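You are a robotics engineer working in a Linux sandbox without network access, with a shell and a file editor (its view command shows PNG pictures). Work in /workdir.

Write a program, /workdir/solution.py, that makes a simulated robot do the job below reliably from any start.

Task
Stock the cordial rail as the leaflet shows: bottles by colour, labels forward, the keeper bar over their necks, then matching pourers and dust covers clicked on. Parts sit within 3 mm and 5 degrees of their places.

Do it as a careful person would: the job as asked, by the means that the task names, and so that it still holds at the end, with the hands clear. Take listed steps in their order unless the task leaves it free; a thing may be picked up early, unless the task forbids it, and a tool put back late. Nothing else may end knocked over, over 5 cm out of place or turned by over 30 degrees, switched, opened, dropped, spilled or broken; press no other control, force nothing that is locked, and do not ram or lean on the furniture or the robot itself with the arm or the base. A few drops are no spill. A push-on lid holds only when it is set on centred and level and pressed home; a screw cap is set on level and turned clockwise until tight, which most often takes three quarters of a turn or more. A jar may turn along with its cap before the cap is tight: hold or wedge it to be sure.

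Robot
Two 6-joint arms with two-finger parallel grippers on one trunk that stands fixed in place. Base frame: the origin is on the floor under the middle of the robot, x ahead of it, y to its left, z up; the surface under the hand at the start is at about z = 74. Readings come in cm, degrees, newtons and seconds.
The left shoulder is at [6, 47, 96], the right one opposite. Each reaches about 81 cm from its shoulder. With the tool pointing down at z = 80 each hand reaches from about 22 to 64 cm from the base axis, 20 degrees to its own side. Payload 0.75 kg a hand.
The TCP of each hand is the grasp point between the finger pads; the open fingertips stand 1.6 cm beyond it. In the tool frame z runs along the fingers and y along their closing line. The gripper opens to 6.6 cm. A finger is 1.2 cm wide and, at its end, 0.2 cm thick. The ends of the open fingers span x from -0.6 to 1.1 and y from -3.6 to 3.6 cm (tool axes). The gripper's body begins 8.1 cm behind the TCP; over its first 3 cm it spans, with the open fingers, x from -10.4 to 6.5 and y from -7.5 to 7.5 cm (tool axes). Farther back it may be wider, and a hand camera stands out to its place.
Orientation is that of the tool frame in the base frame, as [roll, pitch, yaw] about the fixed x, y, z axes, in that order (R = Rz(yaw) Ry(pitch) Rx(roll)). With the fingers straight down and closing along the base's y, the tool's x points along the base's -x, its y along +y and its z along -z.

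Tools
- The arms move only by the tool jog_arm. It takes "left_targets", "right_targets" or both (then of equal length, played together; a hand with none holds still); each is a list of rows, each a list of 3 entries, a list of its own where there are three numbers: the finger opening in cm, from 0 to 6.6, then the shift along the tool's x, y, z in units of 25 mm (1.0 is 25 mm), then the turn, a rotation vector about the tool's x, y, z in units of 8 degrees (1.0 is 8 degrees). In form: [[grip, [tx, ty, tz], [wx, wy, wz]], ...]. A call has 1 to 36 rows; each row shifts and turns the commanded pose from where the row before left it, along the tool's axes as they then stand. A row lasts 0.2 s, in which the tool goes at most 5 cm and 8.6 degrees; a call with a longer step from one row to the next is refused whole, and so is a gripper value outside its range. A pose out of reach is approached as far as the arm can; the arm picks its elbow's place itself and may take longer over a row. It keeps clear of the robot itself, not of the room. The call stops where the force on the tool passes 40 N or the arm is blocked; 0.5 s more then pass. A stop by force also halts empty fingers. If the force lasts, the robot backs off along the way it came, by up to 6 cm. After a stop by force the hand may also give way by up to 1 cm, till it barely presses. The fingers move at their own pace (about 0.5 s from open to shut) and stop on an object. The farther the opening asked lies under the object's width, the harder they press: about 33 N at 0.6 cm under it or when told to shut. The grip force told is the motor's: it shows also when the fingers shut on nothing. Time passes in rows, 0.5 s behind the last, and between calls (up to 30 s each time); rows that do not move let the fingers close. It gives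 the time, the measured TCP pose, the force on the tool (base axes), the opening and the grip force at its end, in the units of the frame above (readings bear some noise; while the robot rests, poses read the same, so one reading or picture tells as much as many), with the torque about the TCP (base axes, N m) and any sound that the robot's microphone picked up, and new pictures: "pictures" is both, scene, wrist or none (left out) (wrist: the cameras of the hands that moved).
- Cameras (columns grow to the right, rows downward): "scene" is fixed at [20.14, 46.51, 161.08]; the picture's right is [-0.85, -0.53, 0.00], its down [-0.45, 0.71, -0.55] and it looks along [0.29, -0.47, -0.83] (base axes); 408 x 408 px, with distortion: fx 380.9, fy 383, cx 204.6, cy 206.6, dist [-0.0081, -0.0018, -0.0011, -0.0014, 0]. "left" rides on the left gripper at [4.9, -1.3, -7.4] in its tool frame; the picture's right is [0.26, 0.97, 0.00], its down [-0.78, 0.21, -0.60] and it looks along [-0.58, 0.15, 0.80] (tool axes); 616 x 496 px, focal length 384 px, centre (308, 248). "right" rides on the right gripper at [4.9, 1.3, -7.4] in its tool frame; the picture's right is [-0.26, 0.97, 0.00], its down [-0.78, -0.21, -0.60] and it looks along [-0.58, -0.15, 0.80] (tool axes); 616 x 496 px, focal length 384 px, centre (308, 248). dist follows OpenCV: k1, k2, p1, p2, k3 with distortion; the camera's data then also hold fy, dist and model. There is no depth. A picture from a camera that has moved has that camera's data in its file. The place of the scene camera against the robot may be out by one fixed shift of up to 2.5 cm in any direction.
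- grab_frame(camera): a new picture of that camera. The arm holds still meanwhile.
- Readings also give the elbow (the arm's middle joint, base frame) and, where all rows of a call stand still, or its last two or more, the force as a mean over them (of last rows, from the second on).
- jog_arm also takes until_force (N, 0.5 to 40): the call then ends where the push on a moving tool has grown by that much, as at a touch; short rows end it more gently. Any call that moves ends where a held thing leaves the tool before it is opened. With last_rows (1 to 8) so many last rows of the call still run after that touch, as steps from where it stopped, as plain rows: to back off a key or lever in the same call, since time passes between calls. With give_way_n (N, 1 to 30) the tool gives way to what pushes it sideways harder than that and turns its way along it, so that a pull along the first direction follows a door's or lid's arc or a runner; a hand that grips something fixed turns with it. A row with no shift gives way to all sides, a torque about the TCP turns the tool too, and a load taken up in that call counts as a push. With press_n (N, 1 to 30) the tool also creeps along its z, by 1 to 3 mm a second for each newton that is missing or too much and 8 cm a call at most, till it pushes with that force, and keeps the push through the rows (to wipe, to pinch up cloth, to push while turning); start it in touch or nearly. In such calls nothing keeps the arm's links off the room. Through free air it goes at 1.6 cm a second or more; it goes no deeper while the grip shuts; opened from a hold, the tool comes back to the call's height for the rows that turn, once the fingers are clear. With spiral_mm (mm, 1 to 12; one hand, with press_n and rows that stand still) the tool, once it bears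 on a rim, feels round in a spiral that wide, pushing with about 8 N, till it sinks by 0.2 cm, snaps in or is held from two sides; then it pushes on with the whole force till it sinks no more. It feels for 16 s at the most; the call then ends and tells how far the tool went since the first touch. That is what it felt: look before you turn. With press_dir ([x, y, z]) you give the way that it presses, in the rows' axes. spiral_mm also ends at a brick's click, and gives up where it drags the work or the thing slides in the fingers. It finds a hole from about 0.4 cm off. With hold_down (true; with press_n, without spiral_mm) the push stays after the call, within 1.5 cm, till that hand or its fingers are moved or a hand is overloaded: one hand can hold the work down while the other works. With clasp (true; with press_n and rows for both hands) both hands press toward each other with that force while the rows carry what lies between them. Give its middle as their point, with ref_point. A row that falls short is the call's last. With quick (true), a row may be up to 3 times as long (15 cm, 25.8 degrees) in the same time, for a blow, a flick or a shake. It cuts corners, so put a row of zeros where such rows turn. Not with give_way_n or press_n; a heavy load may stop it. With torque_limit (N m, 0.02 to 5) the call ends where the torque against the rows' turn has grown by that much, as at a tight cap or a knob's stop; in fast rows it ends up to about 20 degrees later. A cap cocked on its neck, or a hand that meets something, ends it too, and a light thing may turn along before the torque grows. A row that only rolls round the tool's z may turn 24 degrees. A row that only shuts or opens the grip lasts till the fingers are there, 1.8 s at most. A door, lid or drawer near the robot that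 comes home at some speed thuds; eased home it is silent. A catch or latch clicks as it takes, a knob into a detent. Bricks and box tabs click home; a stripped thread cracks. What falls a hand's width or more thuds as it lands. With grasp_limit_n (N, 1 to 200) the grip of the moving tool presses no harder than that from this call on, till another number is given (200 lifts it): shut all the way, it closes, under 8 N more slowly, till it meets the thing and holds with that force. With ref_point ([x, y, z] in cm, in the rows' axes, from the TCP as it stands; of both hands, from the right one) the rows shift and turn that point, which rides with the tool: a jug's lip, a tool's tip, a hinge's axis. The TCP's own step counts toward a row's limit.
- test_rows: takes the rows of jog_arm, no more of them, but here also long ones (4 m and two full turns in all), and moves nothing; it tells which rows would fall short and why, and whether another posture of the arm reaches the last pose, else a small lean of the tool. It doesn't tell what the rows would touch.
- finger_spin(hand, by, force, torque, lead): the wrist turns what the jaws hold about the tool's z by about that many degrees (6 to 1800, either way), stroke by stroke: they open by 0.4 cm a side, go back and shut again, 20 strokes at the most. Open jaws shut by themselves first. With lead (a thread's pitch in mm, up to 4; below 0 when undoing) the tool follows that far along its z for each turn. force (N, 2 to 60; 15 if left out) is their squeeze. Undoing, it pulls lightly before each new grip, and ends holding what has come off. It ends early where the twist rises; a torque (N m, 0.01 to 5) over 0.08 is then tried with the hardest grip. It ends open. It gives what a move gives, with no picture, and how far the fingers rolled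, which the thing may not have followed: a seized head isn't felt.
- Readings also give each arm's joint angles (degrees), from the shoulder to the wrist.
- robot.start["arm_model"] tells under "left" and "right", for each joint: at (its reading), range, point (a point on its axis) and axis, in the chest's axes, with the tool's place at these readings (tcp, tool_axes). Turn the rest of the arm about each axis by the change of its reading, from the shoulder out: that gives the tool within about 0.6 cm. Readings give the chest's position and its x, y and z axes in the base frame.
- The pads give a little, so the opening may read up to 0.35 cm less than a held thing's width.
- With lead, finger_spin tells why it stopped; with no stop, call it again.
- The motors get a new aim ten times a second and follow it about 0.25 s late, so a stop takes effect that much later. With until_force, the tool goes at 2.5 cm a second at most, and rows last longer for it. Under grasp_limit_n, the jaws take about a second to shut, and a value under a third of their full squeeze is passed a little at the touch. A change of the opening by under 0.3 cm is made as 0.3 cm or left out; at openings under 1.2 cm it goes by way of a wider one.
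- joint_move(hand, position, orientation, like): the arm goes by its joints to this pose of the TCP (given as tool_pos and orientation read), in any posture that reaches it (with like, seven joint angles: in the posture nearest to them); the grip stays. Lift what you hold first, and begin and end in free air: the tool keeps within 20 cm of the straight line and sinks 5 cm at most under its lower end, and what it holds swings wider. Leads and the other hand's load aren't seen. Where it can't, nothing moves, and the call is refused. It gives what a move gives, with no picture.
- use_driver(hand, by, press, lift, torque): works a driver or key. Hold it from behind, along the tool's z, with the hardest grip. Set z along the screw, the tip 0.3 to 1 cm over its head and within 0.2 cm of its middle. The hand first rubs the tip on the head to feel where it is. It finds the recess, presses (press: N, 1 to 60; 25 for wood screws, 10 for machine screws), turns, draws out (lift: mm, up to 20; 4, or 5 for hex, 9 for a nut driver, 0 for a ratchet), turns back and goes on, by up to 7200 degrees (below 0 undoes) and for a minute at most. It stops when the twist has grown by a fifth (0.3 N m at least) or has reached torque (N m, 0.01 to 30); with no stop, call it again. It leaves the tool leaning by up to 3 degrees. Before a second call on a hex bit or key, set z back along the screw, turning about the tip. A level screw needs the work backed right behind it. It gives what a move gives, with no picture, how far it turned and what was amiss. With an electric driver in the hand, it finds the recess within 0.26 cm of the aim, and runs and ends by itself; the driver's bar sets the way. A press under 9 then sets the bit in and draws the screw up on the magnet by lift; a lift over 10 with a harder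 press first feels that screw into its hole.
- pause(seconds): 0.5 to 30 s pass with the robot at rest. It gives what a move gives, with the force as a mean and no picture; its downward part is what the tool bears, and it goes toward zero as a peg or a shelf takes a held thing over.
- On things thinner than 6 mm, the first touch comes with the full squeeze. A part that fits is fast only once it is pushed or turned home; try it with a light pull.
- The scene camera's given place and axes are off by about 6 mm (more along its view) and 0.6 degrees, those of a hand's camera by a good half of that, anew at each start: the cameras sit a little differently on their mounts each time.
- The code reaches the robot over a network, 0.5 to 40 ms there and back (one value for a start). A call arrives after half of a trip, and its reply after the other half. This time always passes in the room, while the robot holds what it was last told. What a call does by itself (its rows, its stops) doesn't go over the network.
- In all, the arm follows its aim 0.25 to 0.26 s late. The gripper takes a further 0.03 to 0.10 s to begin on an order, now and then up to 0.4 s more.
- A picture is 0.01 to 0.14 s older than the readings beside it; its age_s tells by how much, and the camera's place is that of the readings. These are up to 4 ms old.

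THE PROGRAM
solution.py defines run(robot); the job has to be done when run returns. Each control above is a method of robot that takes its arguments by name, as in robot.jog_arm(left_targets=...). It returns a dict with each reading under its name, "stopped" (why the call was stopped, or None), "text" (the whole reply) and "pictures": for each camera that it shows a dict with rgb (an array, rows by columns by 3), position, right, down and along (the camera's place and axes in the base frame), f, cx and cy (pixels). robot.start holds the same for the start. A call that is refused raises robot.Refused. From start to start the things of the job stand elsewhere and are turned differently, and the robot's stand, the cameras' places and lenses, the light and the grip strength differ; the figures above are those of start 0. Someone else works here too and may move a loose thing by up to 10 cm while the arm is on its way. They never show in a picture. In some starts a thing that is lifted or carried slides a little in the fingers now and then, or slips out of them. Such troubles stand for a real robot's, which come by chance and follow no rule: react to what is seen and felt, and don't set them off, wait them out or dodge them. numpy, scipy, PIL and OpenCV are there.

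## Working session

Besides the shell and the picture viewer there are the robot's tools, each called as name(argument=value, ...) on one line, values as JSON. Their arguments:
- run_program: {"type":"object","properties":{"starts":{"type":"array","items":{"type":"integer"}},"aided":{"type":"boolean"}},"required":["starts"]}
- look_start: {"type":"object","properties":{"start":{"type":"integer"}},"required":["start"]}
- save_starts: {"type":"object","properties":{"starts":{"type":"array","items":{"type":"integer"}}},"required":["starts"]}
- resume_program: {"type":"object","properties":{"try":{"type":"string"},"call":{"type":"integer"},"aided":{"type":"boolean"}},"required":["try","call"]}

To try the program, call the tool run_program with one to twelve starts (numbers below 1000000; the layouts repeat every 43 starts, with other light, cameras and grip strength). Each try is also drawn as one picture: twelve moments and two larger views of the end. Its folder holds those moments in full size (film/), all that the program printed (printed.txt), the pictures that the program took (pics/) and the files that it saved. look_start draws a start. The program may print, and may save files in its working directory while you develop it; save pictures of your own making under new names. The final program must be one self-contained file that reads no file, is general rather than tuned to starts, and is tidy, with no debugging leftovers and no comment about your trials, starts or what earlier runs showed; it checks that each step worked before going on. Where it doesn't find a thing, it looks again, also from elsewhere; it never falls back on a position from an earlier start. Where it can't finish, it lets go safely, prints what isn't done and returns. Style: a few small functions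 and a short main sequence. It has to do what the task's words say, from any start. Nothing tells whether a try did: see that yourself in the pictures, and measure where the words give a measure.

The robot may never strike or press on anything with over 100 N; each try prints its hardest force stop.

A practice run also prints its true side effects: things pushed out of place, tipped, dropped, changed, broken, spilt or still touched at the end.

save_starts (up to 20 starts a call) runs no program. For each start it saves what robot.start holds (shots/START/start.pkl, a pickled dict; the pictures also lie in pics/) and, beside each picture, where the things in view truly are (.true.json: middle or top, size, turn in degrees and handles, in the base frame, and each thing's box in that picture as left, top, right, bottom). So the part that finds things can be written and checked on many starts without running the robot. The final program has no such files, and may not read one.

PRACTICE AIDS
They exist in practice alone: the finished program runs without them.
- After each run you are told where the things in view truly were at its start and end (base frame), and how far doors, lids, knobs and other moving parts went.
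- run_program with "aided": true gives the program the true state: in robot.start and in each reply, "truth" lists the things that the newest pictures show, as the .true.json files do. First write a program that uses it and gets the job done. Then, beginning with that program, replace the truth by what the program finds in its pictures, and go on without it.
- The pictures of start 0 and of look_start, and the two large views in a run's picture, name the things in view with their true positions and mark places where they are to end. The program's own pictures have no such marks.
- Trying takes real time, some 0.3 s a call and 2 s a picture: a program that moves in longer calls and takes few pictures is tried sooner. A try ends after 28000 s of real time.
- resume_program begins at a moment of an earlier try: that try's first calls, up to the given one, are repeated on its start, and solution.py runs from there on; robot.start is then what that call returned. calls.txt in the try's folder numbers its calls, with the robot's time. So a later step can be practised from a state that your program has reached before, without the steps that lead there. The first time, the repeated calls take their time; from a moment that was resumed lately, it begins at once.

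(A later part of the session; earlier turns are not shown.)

run_program(starts=[100,101,102,103,104,105,106,107,108,109,110,111])

```text
start 100: the program ran to its end; ended at 1694 s after 1133 calls; force stops 0; side effects: none; picture: runs/044_start100/film.png
truly, at the start (base frame, cm): cordial rail middle [46.3, 8.9, 81.1], turned -113.0 degrees; keeper bar middle [46.1, -12.4, 76.2], turned -3.0 degrees; apple cordial bottle middle [39.9, 40.5, 81.8], turned -97.0 degrees; cherry cordial bottle middle [47.8, 31.1, 81.8], turned -97.0 degrees; lemon cordial bottle middle [48.8, 39.4, 81.8], turned -97.0 degrees; blueberry cordial bottle middle [38.8, 32.2, 81.8], turned -97.0 degrees; green pourer middle [48.8, -19.1, 78.3], turned -93.0 degrees; green dust cover middle [36.5, -24.7, 76.9], turned -93.0 degrees; red pourer middle [31.3, -20.3, 76.1], turned 61.0 degrees; red dust cover middle [57.5, -25.0, 75.5], turned 75.0 degrees; yellow pourer middle [54.8, -19.4, 78.3], turned -93.0 degrees; yellow dust cover middle [42.5, -25.0, 76.9], turned -93.0 degrees; blue pourer middle [42.8, -18.8, 78.3], turned -93.0 degrees; blue dust cover middle [48.5, -25.3, 76.9], turned -93.0 degrees; pourer board middle [45.8, -18.9, 75.4], turned -93.0 degrees; bottle board middle [43.8, 35.8, 74.6], turned -97.0 degrees
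truly, at the end (base frame, cm): cordial rail middle [46.3, 8.9, 81.1], turned -113.0 degrees; keeper bar middle [46.3, 8.9, 87.0], turned 68.0 degrees; apple cordial bottle middle [49.9, 17.5, 81.8], turned -113.0 degrees; cherry cordial bottle middle [47.5, 11.8, 81.8], turned -111.0 degrees; lemon cordial bottle middle [45.2, 6.0, 81.8], turned -112.0 degrees; blueberry cordial bottle middle [42.8, 0.4, 81.8], turned -115.0 degrees; green pourer middle [49.9, 17.5, 90.3], turned -144.0 degrees; green dust cover middle [49.9, 17.5, 92.1], turned 27.0 degrees; red pourer middle [47.5, 11.8, 90.3], turned -132.0 degrees; red dust cover middle [47.5, 11.8, 92.1], turned -135.0 degrees; yellow pourer middle [45.2, 6.0, 90.3], turned -103.0 degrees; yellow dust cover middle [45.2, 6.0, 92.1], turned -150.0 degrees; blue pourer middle [42.8, 0.4, 90.3], turned 0.0 degrees; blue dust cover middle [42.8, 0.4, 92.1], turned -135.0 degrees; bottle board middle [43.8, 35.8, 74.6], turned -97.0 degrees; sugar tin middle [53.5, -51.0, 74.9], turned -90.0 degrees
seat: the blue bottle does not sit right
seat: the green bottle does not sit right
seat: the green dust cover had to be set down for another grasp
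The rail is stocked.

start 101: the program ran to its end; ended at 1763 s after 1155 calls; force stops 0; side effects: none; picture: runs/044_start101/film.png
truly, at the start (base frame, cm): cordial rail middle [49.0, 12.8, 81.1], turned -57.0 degrees; keeper bar middle [44.9, -10.5, 76.2], turned -2.0 degrees; apple cordial bottle middle [41.2, 45.5, 81.8], turned -97.0 degrees; cherry cordial bottle middle [49.1, 36.1, 81.8], turned -97.0 degrees; lemon cordial bottle middle [50.1, 44.4, 81.8], turned -97.0 degrees; blueberry cordial bottle middle [40.1, 37.2, 81.8], turned -97.0 degrees; green pourer middle [47.7, -17.1, 78.3], turned -92.0 degrees; green dust cover middle [31.2, -21.9, 75.5], turned -69.0 degrees; red pourer middle [35.7, -16.8, 78.3], turned -92.0 degrees; red dust cover middle [57.1, -24.7, 75.5], turned -11.0 degrees; yellow pourer middle [70.1, -15.2, 75.3], turned 17.0 degrees; yellow dust cover middle [37.5, -22.2, 75.5], turned 55.0 degrees; blue pourer middle [41.7, -16.9, 78.3], turned -92.0 degrees; blue dust cover middle [45.2, -23.6, 75.5], turned -46.0 degrees; pourer board middle [44.7, -17.0, 75.4], turned -92.0 degrees; bottle board middle [45.1, 40.8, 74.6], turned -97.0 degrees
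truly, at the end (base frame, cm): cordial rail middle [49.0, 12.8, 81.1], turned -57.0 degrees; keeper bar middle [49.0, 12.8, 87.0], turned 123.0 degrees; apple cordial bottle middle [43.9, 20.5, 81.8], turned -57.0 degrees; cherry cordial bottle middle [47.2, 15.3, 81.8], turned -57.0 degrees; lemon cordial bottle middle [50.6, 10.2, 81.8], turned -56.0 degrees; blueberry cordial bottle middle [53.9, 5.0, 81.8], turned -50.0 degrees; green pourer middle [43.9, 20.5, 90.3], turned -18.0 degrees; green dust cover middle [43.9, 20.5, 92.1], turned 172.0 degrees; red pourer middle [47.2, 15.3, 90.3], turned -8.0 degrees; red dust cover middle [47.2, 15.3, 92.1], turned -49.0 degrees; yellow pourer middle [50.6, 10.2, 90.3], turned -113.0 degrees; yellow dust cover middle [50.6, 10.2, 92.1], turned -120.0 degrees; blue pourer middle [53.9, 5.0, 90.3], turned -3.0 degrees; blue dust cover middle [53.9, 5.0, 92.1], turned -127.0 degrees; bottle board middle [45.1, 40.8, 74.6], turned -97.0 degrees; sugar tin middle [53.5, -46.0, 74.9], turned -90.0 degrees
seat: the keeper bar is not seen in the hand
seat: the keeper bar is not seen in the hand
seat: no hand can take the yellow pourer
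seat: no hand can take the yellow pourer
seat: no hand can take the yellow pourer
The rail is stocked.

start 102: the program ran to its end; ended at 1503 s after 964 calls; force stops 0; side effects: none; picture: runs/044_start102/film.png
truly, at the start (base frame, cm): cordial rail middle [46.3, 11.5, 81.1], turned 144.0 degrees; keeper bar middle [46.4, -15.1, 76.2], turned 3.0 degrees; apple cordial bottle middle [41.0, 44.2, 81.8], turned -101.0 degrees; cherry cordial bottle middle [48.2, 34.2, 81.8], turned -101.0 degrees; lemon cordial bottle middle [49.9, 42.5, 81.8], turned -101.0 degrees; blueberry cordial bottle middle [39.4, 36.0, 81.8], turned -101.0 degrees; green pourer middle [49.8, -21.4, 78.3], turned -87.0 degrees; green dust cover middle [38.2, -28.3, 76.9], turned -87.0 degrees; red pourer middle [37.8, -22.1, 78.3], turned -87.0 degrees; red dust cover middle [52.7, -32.0, 74.7], turned -101.0 degrees; yellow pourer middle [60.8, -20.2, 76.1], turned -25.0 degrees; yellow dust cover middle [44.2, -27.9, 76.9], turned -87.0 degrees; blue pourer middle [43.8, -21.7, 78.3], turned -87.0 degrees; blue dust cover middle [48.1, -25.2, 75.5], turned 93.0 degrees; pourer board middle [46.8, -21.6, 75.4], turned -87.0 degrees
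truly, at the end (base frame, cm): cordial rail middle [46.3, 11.5, 81.1], turned 144.0 degrees; keeper bar middle [46.3, 11.4, 87.0], turned 144.0 degrees; apple cordial bottle middle [53.9, 6.0, 81.8], turned 143.0 degrees; lemon cordial bottle middle [43.9, 13.3, 81.8], turned 142.0 degrees; blueberry cordial bottle middle [38.9, 17.0, 81.8], turned 143.0 degrees; green dust cover middle [53.9, 6.0, 92.1], turned -12.0 degrees; red pourer middle [48.9, 9.7, 90.3], turned 140.0 degrees; red dust cover middle [48.9, 9.7, 92.1], turned 95.0 degrees; yellow pourer middle [43.9, 13.3, 90.3], turned -71.0 degrees; yellow dust cover middle [43.9, 13.3, 92.1], turned 26.0 degrees; blue pourer middle [38.9, 17.0, 90.3], turned 35.0 degrees; blue dust cover middle [38.9, 17.0, 92.1], turned -109.0 degrees; bottle board middle [44.6, 39.2, 74.6], turned -101.0 degrees; sugar tin middle [53.5, -51.0, 74.9], turned -90.0 degrees; pourer board middle [46.7, -21.8, 75.4], turned -86.0 degrees
The rail is stocked.

start 103: the program ran to its end; ended at 1809 s after 1241 calls; force stops 0; side effects: none; picture: runs/044_start103/film.png
truly, at the start (base frame, cm): cordial rail middle [46.4, 1.2, 81.1], turned 150.0 degrees; keeper bar middle [43.5, -15.5, 76.2], turned -4.0 degrees; apple cordial bottle middle [40.5, 36.4, 81.8], turned -69.0 degrees; cherry cordial bottle middle [51.9, 31.6, 81.8], turned -69.0 degrees; lemon cordial bottle middle [48.9, 39.5, 81.8], turned -69.0 degrees; blueberry cordial bottle middle [43.5, 28.5, 81.8], turned -69.0 degrees; green pourer middle [46.0, -22.2, 78.3], turned -94.0 degrees; green dust cover middle [33.6, -27.6, 76.9], turned -94.0 degrees; red pourer middle [34.1, -21.4, 78.3], turned -94.0 degrees; red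 dust cover middle [65.2, -30.6, 74.7], turned -21.0 degrees; yellow pourer middle [59.4, -19.7, 75.3], turned 98.0 degrees; yellow dust cover middle [39.6, -28.0, 76.9], turned -94.0 degrees; blue pourer middle [40.0, -21.8, 78.3], turned -94.0 degrees; blue dust cover middle [49.0, -27.4, 75.5], turned 86.0 degrees; pourer board middle [43.0, -22.0, 75.4], turned -94.0 degrees; sugar tin middle [53.5, -51.0, 74.9], turned -90.0 degrees
truly, at the end (base frame, cm): cordial rail middle [46.4, 1.2, 81.1], turned 150.0 degrees; keeper bar middle [46.4, 1.2, 87.0], turned 150.0 degrees; apple cordial bottle middle [54.4, -3.4, 81.8], turned 152.0 degrees; cherry cordial bottle middle [49.1, -0.3, 81.8], turned 151.0 degrees; lemon cordial bottle middle [43.7, 2.8, 81.8], turned 152.0 degrees; blueberry cordial bottle middle [38.3, 6.0, 81.8], turned 151.0 degrees; green pourer middle [54.4, -3.4, 90.3], turned 29.0 degrees; green dust cover middle [54.4, -3.4, 92.1], turned 15.0 degrees; red pourer middle [49.1, -0.3, 90.3], turned 150.0 degrees; red dust cover middle [49.1, -0.3, 92.1], turned -138.0 degrees; yellow pourer middle [43.7, 2.8, 90.3], turned -149.0 degrees; yellow dust cover middle [43.7, 2.8, 92.1], turned 29.0 degrees; blue pourer middle [38.3, 6.0, 90.3], turned -180.0 degrees; blue dust cover middle [38.3, 6.0, 92.1], turned 168.0 degrees; bottle board middle [46.2, 34.0, 74.6], turned -70.0 degrees; sugar tin middle [53.5, -51.0, 74.9], turned -90.0 degrees
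seat: the red bottle does not sit right
seat: the yellow bottle did not go in
seat: the yellow bottle does not sit right
The rail is stocked.

start 104: the program ran to its end; ended at 1529 s after 977 calls; force stops 0; side effects: none; picture: runs/044_start104/film.png
truly, at the start (base frame, cm): cordial rail middle [52.0, 8.7, 81.1], turned 24.0 degrees; keeper bar middle [50.1, -15.3, 76.2], turned 1.0 degrees; apple cordial bottle middle [46.8, 40.2, 81.8], turned -106.0 degrees; cherry cordial bottle middle [53.1, 29.6, 81.8], turned -106.0 degrees; lemon cordial bottle middle [55.5, 37.7, 81.8], turned -106.0 degrees; blueberry cordial bottle middle [44.5, 32.1, 81.8], turned -106.0 degrees; green pourer middle [53.2, -21.8, 78.3], turned -89.0 degrees; green dust cover middle [37.5, -25.8, 75.5], turned 24.0 degrees; red pourer middle [41.2, -22.0, 78.3], turned -89.0 degrees; red dust cover middle [63.0, -29.0, 75.5], turned -66.0 degrees; yellow pourer middle [67.6, -19.2, 75.3], turned 169.0 degrees; yellow dust cover middle [47.3, -28.1, 76.9], turned -89.0 degrees; blue pourer middle [47.2, -21.9, 78.3], turned -89.0 degrees; blue dust cover middle [56.3, -26.8, 75.5], turned 147.0 degrees; pourer board middle [50.2, -21.8, 75.4], turned -89.0 degrees; bottle board middle [50.0, 34.9, 74.6], turned -106.0 degrees
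truly, at the end (base frame, cm): cordial rail middle [52.1, 8.7, 81.1], turned 24.0 degrees; keeper bar middle [52.1, 8.7, 87.0], turned -156.0 degrees; apple cordial bottle middle [43.6, 4.9, 81.8], turned 23.0 degrees; cherry cordial bottle middle [49.3, 7.4, 81.8], turned 22.0 degrees; lemon cordial bottle middle [54.9, 9.8, 81.8], turned 23.0 degrees; blueberry cordial bottle middle [60.5, 12.3, 81.8], turned 25.0 degrees; green pourer middle [43.6, 4.9, 90.3], turned -174.0 degrees; green dust cover middle [43.6, 4.9, 92.1], turned -59.0 degrees; red pourer middle [49.3, 7.4, 90.3], turned -171.0 degrees; red dust cover middle [49.3, 7.4, 92.1], turned -70.0 degrees; yellow pourer middle [54.9, 9.8, 90.3], turned -161.0 degrees; yellow dust cover middle [54.9, 9.8, 92.1], turned -6.0 degrees; blue pourer middle [60.5, 12.3, 90.3], turned 178.0 degrees; blue dust cover middle [60.5, 12.3, 92.1], turned -141.0 degrees; bottle board middle [50.0, 34.9, 74.6], turned -106.0 degrees; sugar tin middle [58.5, -51.0, 74.9], turned -90.0 degrees
The rail is stocked.

start 105: the program ran to its end; ended at 1772 s after 1169 calls; force stops 0; side effects: none; picture: runs/044_start105/film.png
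truly, at the start (base frame, cm): cordial rail middle [56.8, 5.2, 81.1], turned -90.0 degrees; keeper bar middle [51.8, -15.6, 76.2], turned 5.0 degrees; apple cordial bottle middle [47.3, 39.6, 81.8], turned -85.0 degrees; cherry cordial bottle middle [57.0, 32.0, 81.8], turned -85.0 degrees; lemon cordial bottle middle [56.3, 40.3, 81.8], turned -85.0 degrees; blueberry cordial bottle middle [48.0, 31.2, 81.8], turned -85.0 degrees; green pourer middle [55.4, -21.8, 78.3], turned -85.0 degrees; green dust cover middle [43.3, -27.2, 75.5], turned 56.0 degrees; red pourer middle [43.5, -22.9, 78.3], turned -85.0 degrees; red dust cover middle [60.9, -27.7, 75.5], turned -88.0 degrees; yellow pourer middle [60.9, -24.6, 76.1], turned 61.0 degrees; yellow dust cover middle [51.2, -27.0, 75.5], turned 175.0 degrees; blue pourer middle [49.4, -22.3, 78.3], turned -85.0 degrees; blue dust cover middle [56.0, -28.0, 76.9], turned -85.0 degrees; pourer board middle [52.4, -22.1, 75.4], turned -85.0 degrees; bottle board middle [52.1, 35.8, 74.6], turned -85.0 degrees
truly, at the end (base frame, cm): cordial rail middle [56.8, 5.2, 81.1], turned -90.0 degrees; keeper bar middle [56.8, 5.1, 87.0], turned 90.0 degrees; apple cordial bottle middle [56.7, 14.5, 81.8], turned -93.0 degrees; cherry cordial bottle middle [56.8, 8.3, 81.8], turned -88.0 degrees; lemon cordial bottle middle [56.8, 2.1, 81.8], turned -88.0 degrees; blueberry cordial bottle middle [56.8, -4.1, 81.8], turned -90.0 degrees; green pourer middle [56.7, 14.5, 90.3], turned -45.0 degrees; green dust cover middle [56.7, 14.5, 92.1], turned -21.0 degrees; red pourer middle [56.8, 8.3, 90.3], turned -104.0 degrees; red dust cover middle [56.8, 8.3, 92.1], turned -153.0 degrees; yellow pourer middle [56.8, 2.1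, 90.3], turned -23.0 degrees; yellow dust cover middle [56.8, 2.1, 92.1], turned -176.0 degrees; blue pourer middle [56.8, -4.1, 90.3], turned -152.0 degrees; blue dust cover middle [56.8, -4.1, 92.1], turned -19.0 degrees; bottle board middle [52.1, 35.8, 74.6], turned -85.0 degrees; sugar tin middle [58.5, -51.0, 74.9], turned -90.0 degrees
seat: the green bottle does not sit right
seat: the yellow pourer did not go in
The rail is stocked.

start 106: the program ran to its end; ended at 1618 s after 1080 calls; force stops 0; side effects: none; picture: runs/044_start106/film.png
truly, at the start (base frame, cm): cordial rail middle [52.9, 12.3, 81.1], turned -71.0 degrees; keeper bar middle [47.2, -8.4, 76.2], turned -6.0 degrees; apple cordial bottle middle [43.0, 43.7, 81.8], turned -100.0 degrees; cherry cordial bottle middle [50.4, 33.8, 81.8], turned -100.0 degrees; lemon cordial bottle middle [51.9, 42.1, 81.8], turned -100.0 degrees; blueberry cordial bottle middle [41.5, 35.4, 81.8], turned -100.0 degrees; green pourer middle [49.6, -15.2, 78.3], turned -96.0 degrees; green dust cover middle [37.0, -20.1, 76.9], turned -96.0 degrees; red pourer middle [33.3, -12.0, 76.1], turned -17.0 degrees; red dust cover middle [59.5, -18.5, 75.5], turned 138.0 degrees; yellow pourer middle [55.5, -15.8, 78.3], turned -96.0 degrees; yellow dust cover middle [43.0, -20.7, 76.9], turned -96.0 degrees; blue pourer middle [43.6, -14.6, 78.3], turned -96.0 degrees; blue dust cover middle [46.9, -19.2, 75.5], turned 8.0 degrees; pourer board middle [46.6, -14.9, 75.4], turned -96.0 degrees; bottle board middle [46.7, 38.8, 74.6], turned -100.0 degrees
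truly, at the end (base frame, cm): cordial rail middle [52.9, 12.3, 81.1], turned -71.0 degrees; keeper bar middle [52.8, 12.3, 87.0], turned 109.0 degrees; apple cordial bottle middle [49.9, 21.1, 81.8], turned -72.0 degrees; cherry cordial bottle middle [51.9, 15.3, 81.8], turned -69.0 degrees; lemon cordial bottle middle [53.9, 9.4, 81.8], turned -69.0 degrees; blueberry cordial bottle middle [56.0, 3.5, 81.8], turned -70.0 degrees; green pourer middle [49.9, 21.1, 90.3], turned -37.0 degrees; green dust cover middle [49.9, 21.1, 92.1], turned 126.0 degrees; red pourer middle [51.9, 15.3, 90.3], turned 6.0 degrees; red dust cover middle [51.9, 15.3, 92.1], turned 160.0 degrees; yellow pourer middle [53.9, 9.4, 90.3], turned -142.0 degrees; yellow dust cover middle [53.9, 9.4, 92.1], turned -14.0 degrees; blue pourer middle [56.0, 3.5, 90.3], turned -15.0 degrees; blue dust cover middle [56.0, 3.5, 92.1], turned 175.0 degrees; bottle board middle [46.7, 38.7, 74.6], turned -100.0 degrees; sugar tin middle [53.5, -51.0, 74.9], turned -90.0 degrees
seat: the red bottle does not sit right
seat: the green dust cover had to be set down for another grasp
seat: the fingers missed the yellow dust cover
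The rail is stocked.

start 107: the program ran to its end; ended at 1902 s after 1256 calls; force stops 0; side effects: none; picture: runs/044_start107/film.png
truly, at the start (base frame, cm): cordial rail middle [52.2, 14.2, 81.1], turned 138.0 degrees; keeper bar middle [50.5, -15.5, 76.2], turned 0.0 degrees; apple cordial bottle middle [46.3, 42.7, 81.8], turned -85.0 degrees; cherry cordial bottle middle [56.0, 35.1, 81.8], turned -85.0 degrees; lemon cordial bottle middle [55.3, 43.5, 81.8], turned -85.0 degrees; blueberry cordial bottle middle [47.1, 34.3, 81.8], turned -85.0 degrees; green pourer middle [53.5, -22.0, 78.3], turned -90.0 degrees; green dust cover middle [37.9, -26.2, 75.5], turned 159.0 degrees; red pourer middle [41.5, -22.0, 78.3], turned -90.0 degrees; red dust cover middle [66.8, -29.5, 75.1], turned 48.0 degrees; yellow pourer middle [69.1, -25.0, 75.3], turned -19.0 degrees; yellow dust cover middle [47.5, -28.2, 76.9], turned -90.0 degrees; blue pourer middle [47.5, -22.0, 78.3], turned -90.0 degrees; blue dust cover middle [54.8, -27.9, 75.5], turned -136.0 degrees; sugar tin middle [58.5, -51.0, 74.9], turned -90.0 degrees
truly, at the end (base frame, cm): cordial rail middle [52.2, 14.2, 81.1], turned 138.0 degrees; keeper bar middle [52.2, 14.1, 87.0], turned 138.0 degrees; apple cordial bottle middle [59.2, 7.9, 81.8], turned 139.0 degrees; cherry cordial bottle middle [54.5, 12.1, 81.8], turned 138.0 degrees; lemon cordial bottle middle [49.8, 16.2, 81.8], turned 138.0 degrees; blueberry cordial bottle middle [45.2, 20.3, 81.8], turned 135.0 degrees; green pourer middle [59.2, 7.9, 90.3], turned 70.0 degrees; green dust cover middle [59.2, 7.9, 92.1], turned -128.0 degrees; red pourer middle [54.5, 12.1, 90.3], turned 11.0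 degrees; red dust cover middle [54.5, 12.1, 92.1], turned -151.0 degrees; yellow pourer middle [49.8, 16.2, 90.3], turned -15.0 degrees; yellow dust cover middle [49.8, 16.2, 92.1], turned -68.0 degrees; blue pourer middle [45.2, 20.3, 90.3], turned -149.0 degrees; blue dust cover middle [45.2, 20.3, 92.1], turned -4.0 degrees; bottle board middle [51.1, 38.9, 74.6], turned -85.0 degrees; sugar tin middle [58.5, -51.0, 74.9], turned -90.0 degrees
seat: the red bottle does not sit right
seat: the blue bottle does not sit right
seat: the blue pourer is not where it was
seat: the yellow dust cover had to be set down for another grasp
The rail is stocked.

start 108: the program ran to its end; ended at 1571 s after 1047 calls; force stops 0; side effects: none; picture: runs/044_start108/film.png
truly, at the start (base frame, cm): cordial rail middle [48.9, 12.7, 81.1], turned -88.0 degrees; keeper bar middle [43.0, -12.4, 76.2], turned -3.0 degrees; apple cordial bottle middle [37.4, 42.2, 81.8], turned -81.0 degrees; cherry cordial bottle middle [47.6, 35.3, 81.8], turned -81.0 degrees; lemon cordial bottle middle [46.3, 43.6, 81.8], turned -81.0 degrees; blueberry cordial bottle middle [38.7, 33.9, 81.8], turned -81.0 degrees; green pourer middle [45.6, -19.0, 78.3], turned -93.0 degrees; green dust cover middle [33.3, -24.6, 76.9], turned -93.0 degrees; red pourer middle [33.6, -18.4, 78.3], turned -93.0 degrees; red dust cover middle [70.2, -29.0, 74.7], turned -175.0 degrees; yellow pourer middle [61.1, -13.9, 75.9], turned -64.0 degrees; yellow dust cover middle [39.3, -24.9, 76.9], turned -93.0 degrees; blue pourer middle [39.6, -18.7, 78.3], turned -93.0 degrees; blue dust cover middle [45.3, -25.2, 76.9], turned -93.0 degrees; pourer board middle [42.6, -18.8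, 75.4], turned -93.0 degrees; bottle board middle [42.5, 38.8, 74.6], turned -81.0 degrees
truly, at the end (base frame, cm): cordial rail middle [48.9, 12.6, 81.1], turned -88.0 degrees; keeper bar middle [49.0, 12.6, 87.0], turned -88.0 degrees; apple cordial bottle middle [48.6, 21.8, 81.8], turned -86.0 degrees; cherry cordial bottle middle [48.9, 15.7, 81.8], turned -88.0 degrees; lemon cordial bottle middle [49.1, 9.5, 81.8], turned -86.0 degrees; blueberry cordial bottle middle [49.2, 3.3, 81.8], turned -89.0 degrees; green pourer middle [48.6, 21.8, 90.3], turned -123.0 degrees; green dust cover middle [48.6, 21.8, 92.1], turned -52.0 degrees; red pourer middle [48.9, 15.7, 90.3], turned -179.0 degrees; red dust cover middle [48.9, 15.7, 92.1], turned -18.0 degrees; yellow pourer middle [49.1, 9.5, 90.3], turned -107.0 degrees; yellow dust cover middle [49.1, 9.5, 92.1], turned -171.0 degrees; blue pourer middle [49.2, 3.3, 90.3], turned 174.0 degrees; blue dust cover middle [49.2, 3.3, 92.1], turned 11.0 degrees; bottle board middle [42.5, 38.8, 74.6], turned -81.0 degrees; sugar tin middle [53.5, -51.0, 74.9], turned -90.0 degrees
seat: the right arm stopped: right hand out of reach, approached as far as the arm can
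recover: the right arm stopped: right hand out of reach, approached as far as the arm can
recover: the right arm stopped: right hand out of reach, approached as far as the arm can
The rail is stocked.

start 109: the program ran to its end; ended at 1865 s after 888 calls; force stops 0; side effects: cr apple on the floor; picture: runs/044_start109/film.png
truly, at the start (base frame, cm): cordial rail middle [57.8, 5.5, 81.1], turned 105.0 degrees; keeper bar middle [55.1, -14.7, 76.2], turned -1.0 degrees; apple cordial bottle middle [47.8, 37.4, 81.8], turned -72.0 degrees; cherry cordial bottle middle [58.9, 32.2, 81.8], turned -72.0 degrees; lemon cordial bottle middle [56.3, 40.2, 81.8], turned -72.0 degrees; blueberry cordial bottle middle [50.3, 29.4, 81.8], turned -72.0 degrees; green pourer middle [57.9, -21.3, 78.3], turned -91.0 degrees; green dust cover middle [45.8, -27.2, 76.9], turned -91.0 degrees; red pourer middle [45.9, -21.0, 78.3], turned -91.0 degrees; red dust cover middle [68.1, -24.1, 75.5], turned 50.0 degrees; yellow pourer middle [63.9, -21.4, 78.3], turned -91.0 degrees; yellow dust cover middle [51.8, -27.4, 76.9], turned -91.0 degrees; blue pourer middle [51.9, -21.2, 78.3], turned -91.0 degrees; blue dust cover middle [57.8, -27.5, 76.9], turned -91.0 degrees; bottle board middle [53.3, 34.8, 74.6], turned -72.0 degrees
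truly, at the end (base frame, cm): cordial rail middle [57.8, 5.5, 81.1], turned 105.0 degrees; keeper bar middle [55.1, -14.7, 76.2], turned -1.0 degrees; apple cordial bottle middle [31.8, 33.2, 2.3], turned 48.0 degrees; cherry cordial bottle middle [58.6, 2.6, 81.8], turned 106.0 degrees; lemon cordial bottle middle [56.9, 8.5, 81.8], turned 105.0 degrees; blueberry cordial bottle middle [55.3, 14.4, 81.8], turned 106.0 degrees; green pourer middle [57.9, -21.3, 78.3], turned -91.0 degrees; green dust cover middle [45.8, -27.2, 76.9], turned -91.0 degrees; red pourer middle [45.9, -21.0, 78.3], turned -91.0 degrees; red dust cover middle [68.1, -24.1, 75.5], turned 50.0 degrees; yellow pourer middle [63.9, -21.4, 78.3], turned -91.0 degrees; yellow dust cover middle [51.8, -27.4, 76.9], turned -91.0 degrees; blue pourer middle [51.9, -21.2, 78.3], turned -91.0 degrees; blue dust cover middle [57.8, -27.5, 76.9], turned -91.0 degrees; bottle board middle [53.3, 34.8, 74.6], turned -72.0 degrees; pourer board middle [54.9, -21.2, 75.4], turned -91.0 degrees
seat: the green bottle had to be set down for another grasp
seat: the left arm has no free way
seat: the left arm has no free way
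seat: the red bottle had to be set down for another grasp
seat: the green bottle was not found
seat: the green bottle was not found
seat: the green bottle was not found
seat: the green bottle was not found
seat: the green bottle was not found
seat: the green bottle was not found
Not in place: keeper bar, green bottle, green pourer, red pourer, yellow pourer, blue pourer, green dust cover, red dust cover, yellow dust cover, blue dust cover

start 110: the program ran to its end; ended at 1529 s after 992 calls; force stops 0; side effects: none; picture: runs/044_start110/film.png
truly, at the start (base frame, cm): cordial rail middle [47.2, 16.6, 81.1], turned -178.0 degrees; keeper bar middle [44.1, -6.8, 76.2], turned -6.0 degrees; apple cordial bottle middle [39.4, 35.8, 81.8], turned -86.0 degrees; cherry cordial bottle middle [49.0, 28.1, 81.8], turned -86.0 degrees; lemon cordial bottle middle [48.4, 36.5, 81.8], turned -86.0 degrees; blueberry cordial bottle middle [40.0, 27.5, 81.8], turned -86.0 degrees; green pourer middle [46.4, -13.5, 78.3], turned -96.0 degrees; green dust cover middle [33.8, -18.4, 76.9], turned -96.0 degrees; red pourer middle [34.5, -12.2, 78.3], turned -96.0 degrees; red dust cover middle [54.3, -18.9, 75.5], turned -51.0 degrees; yellow pourer middle [67.2, -27.9, 75.3], turned -51.0 degrees; yellow dust cover middle [39.8, -19.1, 76.9], turned -96.0 degrees; blue pourer middle [40.5, -12.9, 78.3], turned -96.0 degrees; blue dust cover middle [44.7, -17.6, 75.5], turned -82.0 degrees; pourer board middle [43.4, -13.2, 75.4], turned -96.0 degrees; bottle board middle [44.2, 32.0, 74.6], turned -86.0 degrees
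truly, at the end (base frame, cm): cordial rail middle [47.2, 16.6, 81.1], turned -178.0 degrees; keeper bar middle [47.2, 16.6, 87.0], turned 2.0 degrees; apple cordial bottle middle [56.5, 16.9, 81.8], turned -177.0 degrees; cherry cordial bottle middle [50.3, 16.6, 81.8], turned -178.0 degrees; lemon cordial bottle middle [44.1, 16.4, 81.8], turned -179.0 degrees; blueberry cordial bottle middle [37.8, 16.2, 81.8], turned -179.0 degrees; green pourer middle [56.5, 16.9, 90.3], turned -43.0 degrees; green dust cover middle [56.5, 16.9, 92.1], turned -10.0 degrees; red pourer middle [50.3, 16.6, 90.3], turned -43.0 degrees; red dust cover middle [50.3, 16.6, 92.1], turned -46.0 degrees; yellow pourer middle [44.1, 16.4, 90.3], turned -116.0 degrees; yellow dust cover middle [44.1, 16.4, 92.1], turned -140.0 degrees; blue pourer middle [37.8, 16.2, 90.3], turned -30.0 degrees; blue dust cover middle [37.8, 16.2, 92.1], turned -166.0 degrees; bottle board middle [44.1, 32.0, 74.6], turned -86.0 degrees; sugar tin middle [53.5, -51.0, 74.9], turned -90.0 degrees
The rail is stocked.

start 111: the program ran to its end; ended at 1576 s after 1056 calls; force stops 0; side effects: none; picture: runs/044_start111/film.png
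truly, at the start (base frame, cm): cordial rail middle [41.9, 9.0, 81.1], turned -37.0 degrees; keeper bar middle [41.0, -9.7, 76.2], turned -1.0 degrees; apple cordial bottle middle [33.9, 42.0, 81.8], turned -69.0 degrees; cherry cordial bottle middle [45.3, 37.3, 81.8], turned -69.0 degrees; lemon cordial bottle middle [42.4, 45.2, 81.8], turned -69.0 degrees; blueberry cordial bottle middle [36.9, 34.2, 81.8], turned -69.0 degrees; green pourer middle [43.9, -16.3, 78.3], turned -91.0 degrees; green dust cover middle [31.8, -22.3, 76.9], turned -91.0 degrees; red pourer middle [29.5, -18.7, 76.1], turned 72.0 degrees; red dust cover middle [54.1, -22.5, 75.5], turned -5.0 degrees; yellow pourer middle [48.1, -19.8, 76.1], turned -101.0 degrees; yellow dust cover middle [37.8, -22.4, 76.9], turned -91.0 degrees; blue pourer middle [37.9, -16.2, 78.3], turned -91.0 degrees; blue dust cover middle [43.8, -22.5, 76.9], turned -91.0 degrees; pourer board middle [40.9, -16.2, 75.4], turned -91.0 degrees; bottle board middle [39.6, 39.7, 74.6], turned -69.0 degrees
truly, at the end (base frame, cm): cordial rail middle [41.9, 9.0, 81.1], turned -37.0 degrees; keeper bar middle [42.0, 9.0, 87.0], turned 143.0 degrees; apple cordial bottle middle [34.5, 14.7, 81.8], turned -39.0 degrees; cherry cordial bottle middle [39.4, 11.0, 81.8], turned -37.0 degrees; lemon cordial bottle middle [44.4, 7.2, 81.8], turned -36.0 degrees; blueberry cordial bottle middle [49.3, 3.4, 81.8], turned -36.0 degrees; green pourer middle [34.5, 14.7, 90.3], turned -145.0 degrees; green dust cover middle [34.5, 14.7, 92.1], turned -144.0 degrees; red pourer middle [39.4, 11.0, 90.3], turned -89.0 degrees; red dust cover middle [39.4, 11.0, 92.1], turned -100.0 degrees; yellow pourer middle [44.4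, 7.2, 90.3], turned -124.0 degrees; yellow dust cover middle [44.4, 7.2, 92.1], turned -162.0 degrees; blue pourer middle [49.3, 3.4, 90.3], turned -7.0 degrees; blue dust cover middle [49.3, 3.4, 92.1], turned -152.0 degrees; bottle board middle [39.6, 39.7, 74.6], turned -69.0 degrees; sugar tin middle [48.5, -46.0, 74.9], turned -90.0 degrees
seat: the yellow bottle is not where it was
seat: the keeper bar did not go in
The rail is stocked.
```

View /workdir/runs/044_start109/film.png

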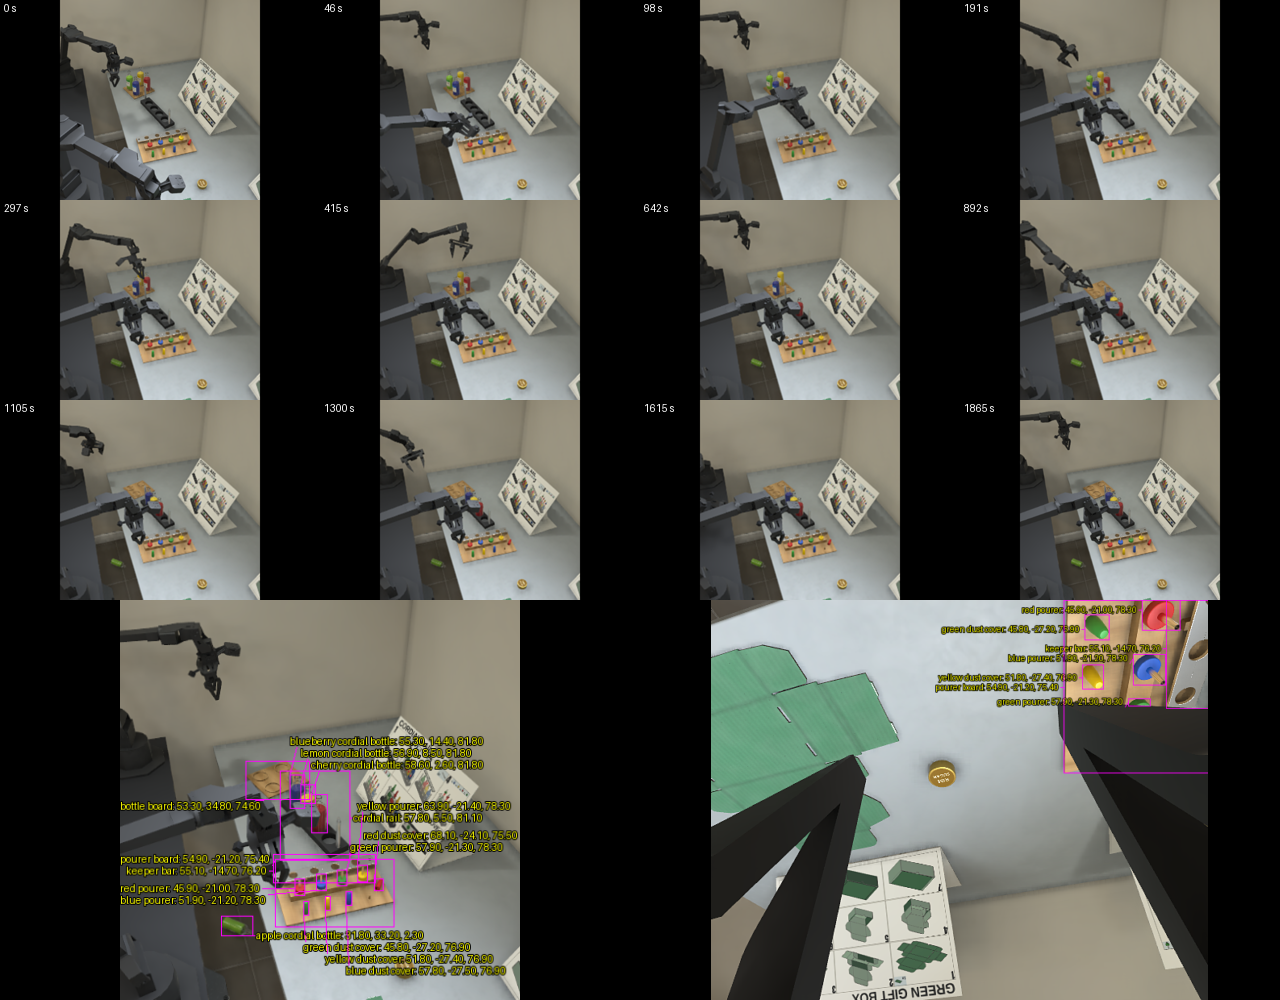

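```bash
cd /workdir && cat sol/g_act.py && ls runs/044_start109 && ls runs/044_start109/pics | wc -l && head -c 1500 runs/044_start109/calls.txt
```

```text
# ----------------------------------------------------------------- handling

def grips(arm):
    """Whether the fingers stand as far apart as what they should hold."""
    return max(arm.hold.width - .5, .2) < arm.width < arm.hold.width + .35


def refit_load(bench, arm, views, spread, frame=None):
    """Corrects the pose of a held thing, which may have slid in the fingers; tells whether the views show it."""
    thing, pads = arm.load, arm.pose @ shift(.3, 0, .9)
    slid = [shift(z=-drop) @ pads @ turn(1, k * 100 / thing.size) @ inv(pads) @ thing.pose
            for drop in (0, .7, 1.4, 2)[:2 + 2 * thing.TALL] for k in (0, -1, 1, -2, 2)]
    return bench.refit(thing, views, spread, 16, frame, slid[1:] + thing.lookalikes(thing.pose)[1:] * (len(views) > 1))


def check_hold(bench, arm):
    if not grips(arm):
        raise Failed(f'the {arm.load.name} is no longer held')
    if arm.load is bench.bar:
        refit_load(bench, arm, [bench.look(arm)], [1.5, 5, 1.5, .3, .15, .3], arm.pose)


def examine(bench, arm):
    """Finds anew how a small thing lies in the fingers, under the other hand's camera."""
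    with suppress(Failed):
        watcher = bench.looker(arm.pose[:3, 3])
        views = [bench.look(watcher, q) for q in bench.stations(watcher, arm.load)]
        refit_load(bench, arm, views, [5, 5, 1, .4, .4, .4])


def rise(arm, height):
    start = arm.goal = arm.pose
    for z in [z for z in (.3, .7, 1.2, 2, LIFT) if z < height] + [height]:
        arm.slide(shift(z=z) @ start, .7 if z <= LIFT else 1.5, steer=.7)


def withdraw(arm, opening):
    """Lets go, and backs off along the fingers."""
    arm.load = None
    arm.relax()
    arm.grip(opening)
    for back in (.7, 1.5, BACK - 2.2):
        arm.slide(arm.goal @ shift(z=-back), steer=.7)


def grasp(bench, arm, thing, g):
    """Comes to a thing under the hand's camera, and shuts the fingers on it."""
    arm.grip(g.opening)
    bench.go(arm, arm.joints_for(thing.pose @ g.pose @ shift(z=-BACK)))
    standing = thing.level and not thing.carrier
    spread = [.3, .3, .1 if thing.TALL else 1.5, .5, .5, .2] if standing else [3, 3, 4, .4, .4, .2]
    for back, tries in ((3, 2), (2.4, 5)):
        if not bench.refit(thing, [bench.look(arm)], spread, 16, shift(*thing.pose[:3, 3])):
            raise Failed(f'the {thing.name} is not where it was')
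        tool = thing.pose @ g.pose
        arm.line_up(tool @ shift(z=-back), tool[:3, 2], tolerance=.08, tries=tries)
    arm.slide(tool)
    arm.hold = g
    if norm((tool - arm.pose)[:3, 3]) < .5:
        arm.grip(0)
    if not grips(arm):
        withdraw(arm, g.opening)
        raise Failed(f'the fingers missed the {thing.name}')
    thing.put(arm.pose @ shift(*(inv(arm.pose) @ tool)[:3, 3] * [1, 0, 1]) @ inv(g.pose), arm)
    arm.load = thing


def pick(bench, arm, thing, g):
    thing.tried.append(thing.pose @ g.pose)
    bench.park(bench.other(arm))
    grasp(bench, arm, thing, g)
    rise(arm, max(LIFT, arm.headroom(arm.pose, 14.5 * thing.TALL)))
    check_hold(bench, arm)


def hand_over(bench, route):
    giver, taker, thing = route.arm, bench.other(route.arm), route.arm.load
    bench.park(taker)
    bench.go(giver, giver.joints_for(route.meeting @ inv(thing.local)))
    check_hold(bench, giver)
    grasp(bench, taker, thing, route.take)
    withdraw(giver, route.grasp.release)
    bench.park(giver)
    check_hold(bench, taker)


def put_down(bench, arm):
    """Sets the held thing on a free place of the table."""
    thing = arm.load
    bench.park(bench.other(arm))
    for tool in Planner(bench, thing).rests(arm):
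        path = arm.free_way(arm.q, arm.joints_for(shift(z=2) @ tool), bench.obstacles(arm), thing.level, 1.2)
        if path is not None:
            arm.follow(path)
            arm.line_up(shift(z=1) @ tool, -UP, tries=2)
            arm.sink(1.3)
            thing.put(thing.pose)
            return withdraw(arm, max(arm.hold.width + 1.2, 1.3))
    raise Failed(f'there is no place to set the {thing.name} down')


def fetch(bench, thing):
    """Gets a thing into a hand in such a way that this hand can seat it; gives that arm."""
    if thing.carrier:
        check_hold(bench, thing.carrier)
        if thing.CLICKS:
            examine(bench, thing.carrier)
    else:
        bench.locate(thing)
    route = Planner(bench, thing).route()
    if not thing.carrier:
        pick(bench, route.arm, thing, route.grasp)
    if route.detour:
        thing.detours += 1
        put_down(bench, route.arm)
        raise Failed(f'the {thing.name} had to be set down for another grasp')
    if route.take is not None:
        hand_over(bench, route)
    thing.carrier.hold = route.grasp if route.take is None else route.take
    thing.seat = thing.carrier.hold.seat
    return thing.carrier


def above(arm, height):
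    """The tool's pose with its load at a height over where it goes in."""
    thing = arm.load
    return shift(z=thing.DEPTH + height) @ thing.base.pose @ thing.seat @ inv(thing.local)


def carry(bench, arm):
    """Brings the held thing over its seat; a tall one comes down from above the rail's posts."""
    thing = arm.load
    bench.park(bench.other(arm))
    extra = arm.headroom(above(arm, thing.HOVER), 9.5 * thing.TALL)
    bench.go(arm, arm.joints_for(above(arm, thing.HOVER + extra)))
    if not any(other.rides_on(bench.rail) for other in bench.things) and not bench.check_rail():
        raise Failed('the rail has been moved')
    arm.line_up(above(arm, thing.HOVER + extra - .5), -UP, thing.local[:3, 3], tries=1)
    if extra and not arm.sink(extra, 1., steer=.5):
        raise Failed(f'something is in the way of the {thing.name}')


def aim(bench, arm):
    """Lines the held thing up just over its seat, under the other hand's camera."""
    thing, watcher = arm.load, bench.looker(arm.pose[:3, 3])
    stations = bench.stations(watcher, thing)
    for _ in range(3):
        views, stations = bench.watch(watcher, stations), stations[::-1]
        before = thing.pose
        if not refit_load(bench, arm, views, [3, 3, .1 if thing.TALL else 1, .4, .4, .4]):
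            raise Failed(f'the {thing.name} is not seen in the hand')
        step, change = (above(arm, .4) - arm.goal)[:2, 3], untwist(inv(before) @ thing.pose)
        if norm(step) > 2 or norm(thing.miss[:3]) > 14:
            raise Failed(f'the {thing.name} has slid in the fingers')
        arm.line_up(above(arm, .4), -UP, thing.local[:3, 3])
        if norm(change[:3]) < 3.5 and norm(change[3:5]) < .4:
            break


def insert(arm):
    """Lowers the held thing into its seat, feeling round where it bears on a rim."""
    thing, arm.clicked = arm.load, False
    arm.sink(thing.DEPTH + (.2 if thing.CLICKS else 1.2))
    lead = np.clip(arm.lead, .35, .7)
    for radius in (.15, .2, .3, .4):
        if thing.miss[5] > thing.HOME and not arm.clicked:
            radius = radius if thing.miss[5] > .6 else .15
            arm.wiggle(thing.local[:3, 3], radius, thing.SWING * radius)
            while arm.lead < lead - .12 and thing.miss[5] > -.5:
                arm.slide(shift(z=arm.lead - lead) @ arm.goal)
    if not arm.clicked and (thing.miss[5] > max(thing.HOME + .3, .8) or thing.CLICKS and norm(thing.miss[3:5]) > .6):
        raise Failed(f'the {thing.name} did not go in')


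def fasten(arm):
    """Presses the held thing home and lets go of it."""
    thing = arm.load
    with suppress(Failed):
        arm.press(thing.local[:3, 3])
    if not arm.clicked:
        arm.relax()
        raise Failed(f'the {thing.name} did not click')
    thing.put(thing.base.pose @ thing.seat, thing.base)
    withdraw(arm, arm.hold.release)


def release(arm):
    arm.load.put(arm.load.pose, arm.load.base)
    withdraw(arm, arm.hold.release)


def check_seat(bench, thing):
    """Looks whether a thing that was let go sits right; if not, it counts as loose again."""
    arm = bench.looker(thing.pose[:3, 3])
    views = bench.watch(arm, bench.stations(arm, thing))
    seen = bench.refit(thing, views, thing.PLAY, 11, others=[thing.base.pose @ thing.seat])
    if seen and isinstance(thing, Bottle):
        bench.read_label(thing, views)
    if not seen or (abs(thing.miss) > thing.TOLERANCE).any():
        thing.put(thing.pose)
        raise Failed(f'the {thing.name} does not sit right')
    thing.put(thing.base.pose @ thing.seat, thing.base)


def recover(bench):
    """After a failed step, forgets where a lost thing was and brings the hands clear."""
    for arm in sorted(bench.arms, key=lambda arm: bool(arm.load)):
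        if arm.load and not grips(arm):
            arm.load.put(None)
            arm.load = None
        if arm.room(arm.q[None], bench.obstacles(arm))[0] < 1.2:
            if arm.load:
                rise(arm, arm.headroom(arm.pose, arm.load.DEPTH + arm.load.HOVER))
            else:
                withdraw(arm, arm.opening or arm.hold.width + 1.2)


# ------------------------------------------------------------------ the job

def attempt(bench, step, *args, tries=1):
    """Runs a step till it works; tells whether it did."""
    for _ in range(tries):
        try:
            step(bench, *args)
            return True
        except (Failed, ValueError, bench.robot.Refused) as trouble:
            print(f'{step.__name__}: {trouble}')
            if step is not recover:
                attempt(bench, recover, tries=2)
    return False


def seat(bench, thing):
    if thing.carrier is not thing.base:
        arm = fetch(bench, thing)
        carry(bench, arm)
        aim(bench, arm)
        insert(arm)
        fasten(arm) if thing.CLICKS else release(arm)
    if not thing.CLICKS:
        check_seat(bench, thing)


def free_hands(bench):
    for arm in bench.arms:
        if arm.load:
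            put_down(bench, arm)
    for arm in bench.arms:
        bench.park(arm)


def stock(bench, things):
    """Seats the things, coming back to those that give trouble; gives those that do not sit."""
    waiting = list(things)
    for thing in things * 3:
        if thing in waiting and attempt(bench, seat, thing, tries=3):
            waiting.remove(thing)
        elif thing in waiting and not attempt(bench, free_hands, tries=3):
            break
    return waiting


def farthest_first(bench):
    """The bottles in such an order that the left arm does not have to reach over those that it has seated."""
    return sorted(bench.bottles, key=lambda bottle: -norm((bench.rail.pose @ bottle.seat)[:3, 3] - shoulder(-1)))


def run(robot):
    bench = Bench(robot)
    undone = bench.things[2:]
    if attempt(bench, Bench.explore, tries=6):
        for group in (farthest_first(bench), [bench.bar], bench.pourers, bench.covers):
            waiting = stock(bench, group)
            undone = [thing for thing in undone if thing not in group or thing in waiting]
            if waiting:
                break
    attempt(bench, free_hands, tries=3)
    print('Not in place: ' + ', '.join(thing.name for thing in undone) if undone else 'The rail is stocked.')
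calls.txt
film
film.png
pics
printed.txt
solution.py
584
1 3.0 s jog_arm
2 9.3 s jog_arm
3 9.3 s grab_frame
4 12.6 s jog_arm
5 12.6 s grab_frame
6 15.4 s jog_arm
7 15.4 s grab_frame
8 18.1 s jog_arm
9 18.1 s grab_frame
10 22.5 s jog_arm
11 22.5 s grab_frame
12 25.4 s jog_arm
13 25.4 s grab_frame
14 30.3 s jog_arm
15 30.3 s grab_frame
16 38.5 s jog_arm
17 39.6 s jog_arm
18 39.7 s grab_frame
19 42.1 s jog_arm
20 42.1 s grab_frame
21 46.4 s jog_arm
22 46.4 s grab_frame
23 52.4 s jog_arm
24 59.1 s jog_arm
25 59.1 s grab_frame
26 62.3 s jog_arm
27 62.3 s grab_frame
28 64.9 s jog_arm
29 65.0 s grab_frame
30 68.6 s jog_arm
31 68.6 s grab_frame
32 71.4 s jog_arm
33 71.4 s grab_frame
34 78.0 s jog_arm
35 78.0 s grab_frame
36 81.4 s jog_arm
37 81.4 s grab_frame
38 84.2 s jog_arm
39 84.2 s grab_frame
40 86.8 s jog_arm
41 86.8 s grab_frame
42 89.4 s jog_arm
43 89.4 s grab_frame
44 93.9 s jog_arm
45 97.7 s jog_arm
46 97.7 s grab_frame
47 105.9 s jog_arm
48 106.8 s jog_arm
49 106.8 s grab_frame
50 111.0 s jog_arm
51 111.0 s grab_frame
52 119.2 s jog_arm
53 120.2 s jog_arm
54 124.2 s jog_arm
55 124.2 s grab_frame
56 127.7 s jog_arm
57 127.7 s grab_frame
58 160.1 s jog_arm
59 160.1 s grab_frame
60 164.8 s jog_arm
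61 164.8 s grab_frame
62 168.2 s jog_arm
63 168.2 s grab_frame
64 176.1 s jog_arm
65 180.0 s jog_arm
66 180.0 s grab_frame
67 190.6 s jog_arm
68 190.6 s grab_frame
69 193.6 s jog_arm
70 193.6 s grab_frame
71 197.3 s jog_arm
72 200.4 s jog_arm
73 200.4 s grab_frame
74 201.5 s jog_arm
75 202.6 s jog_arm
76 203.5 s jog_arm
77 204.7 s jog_arm
```

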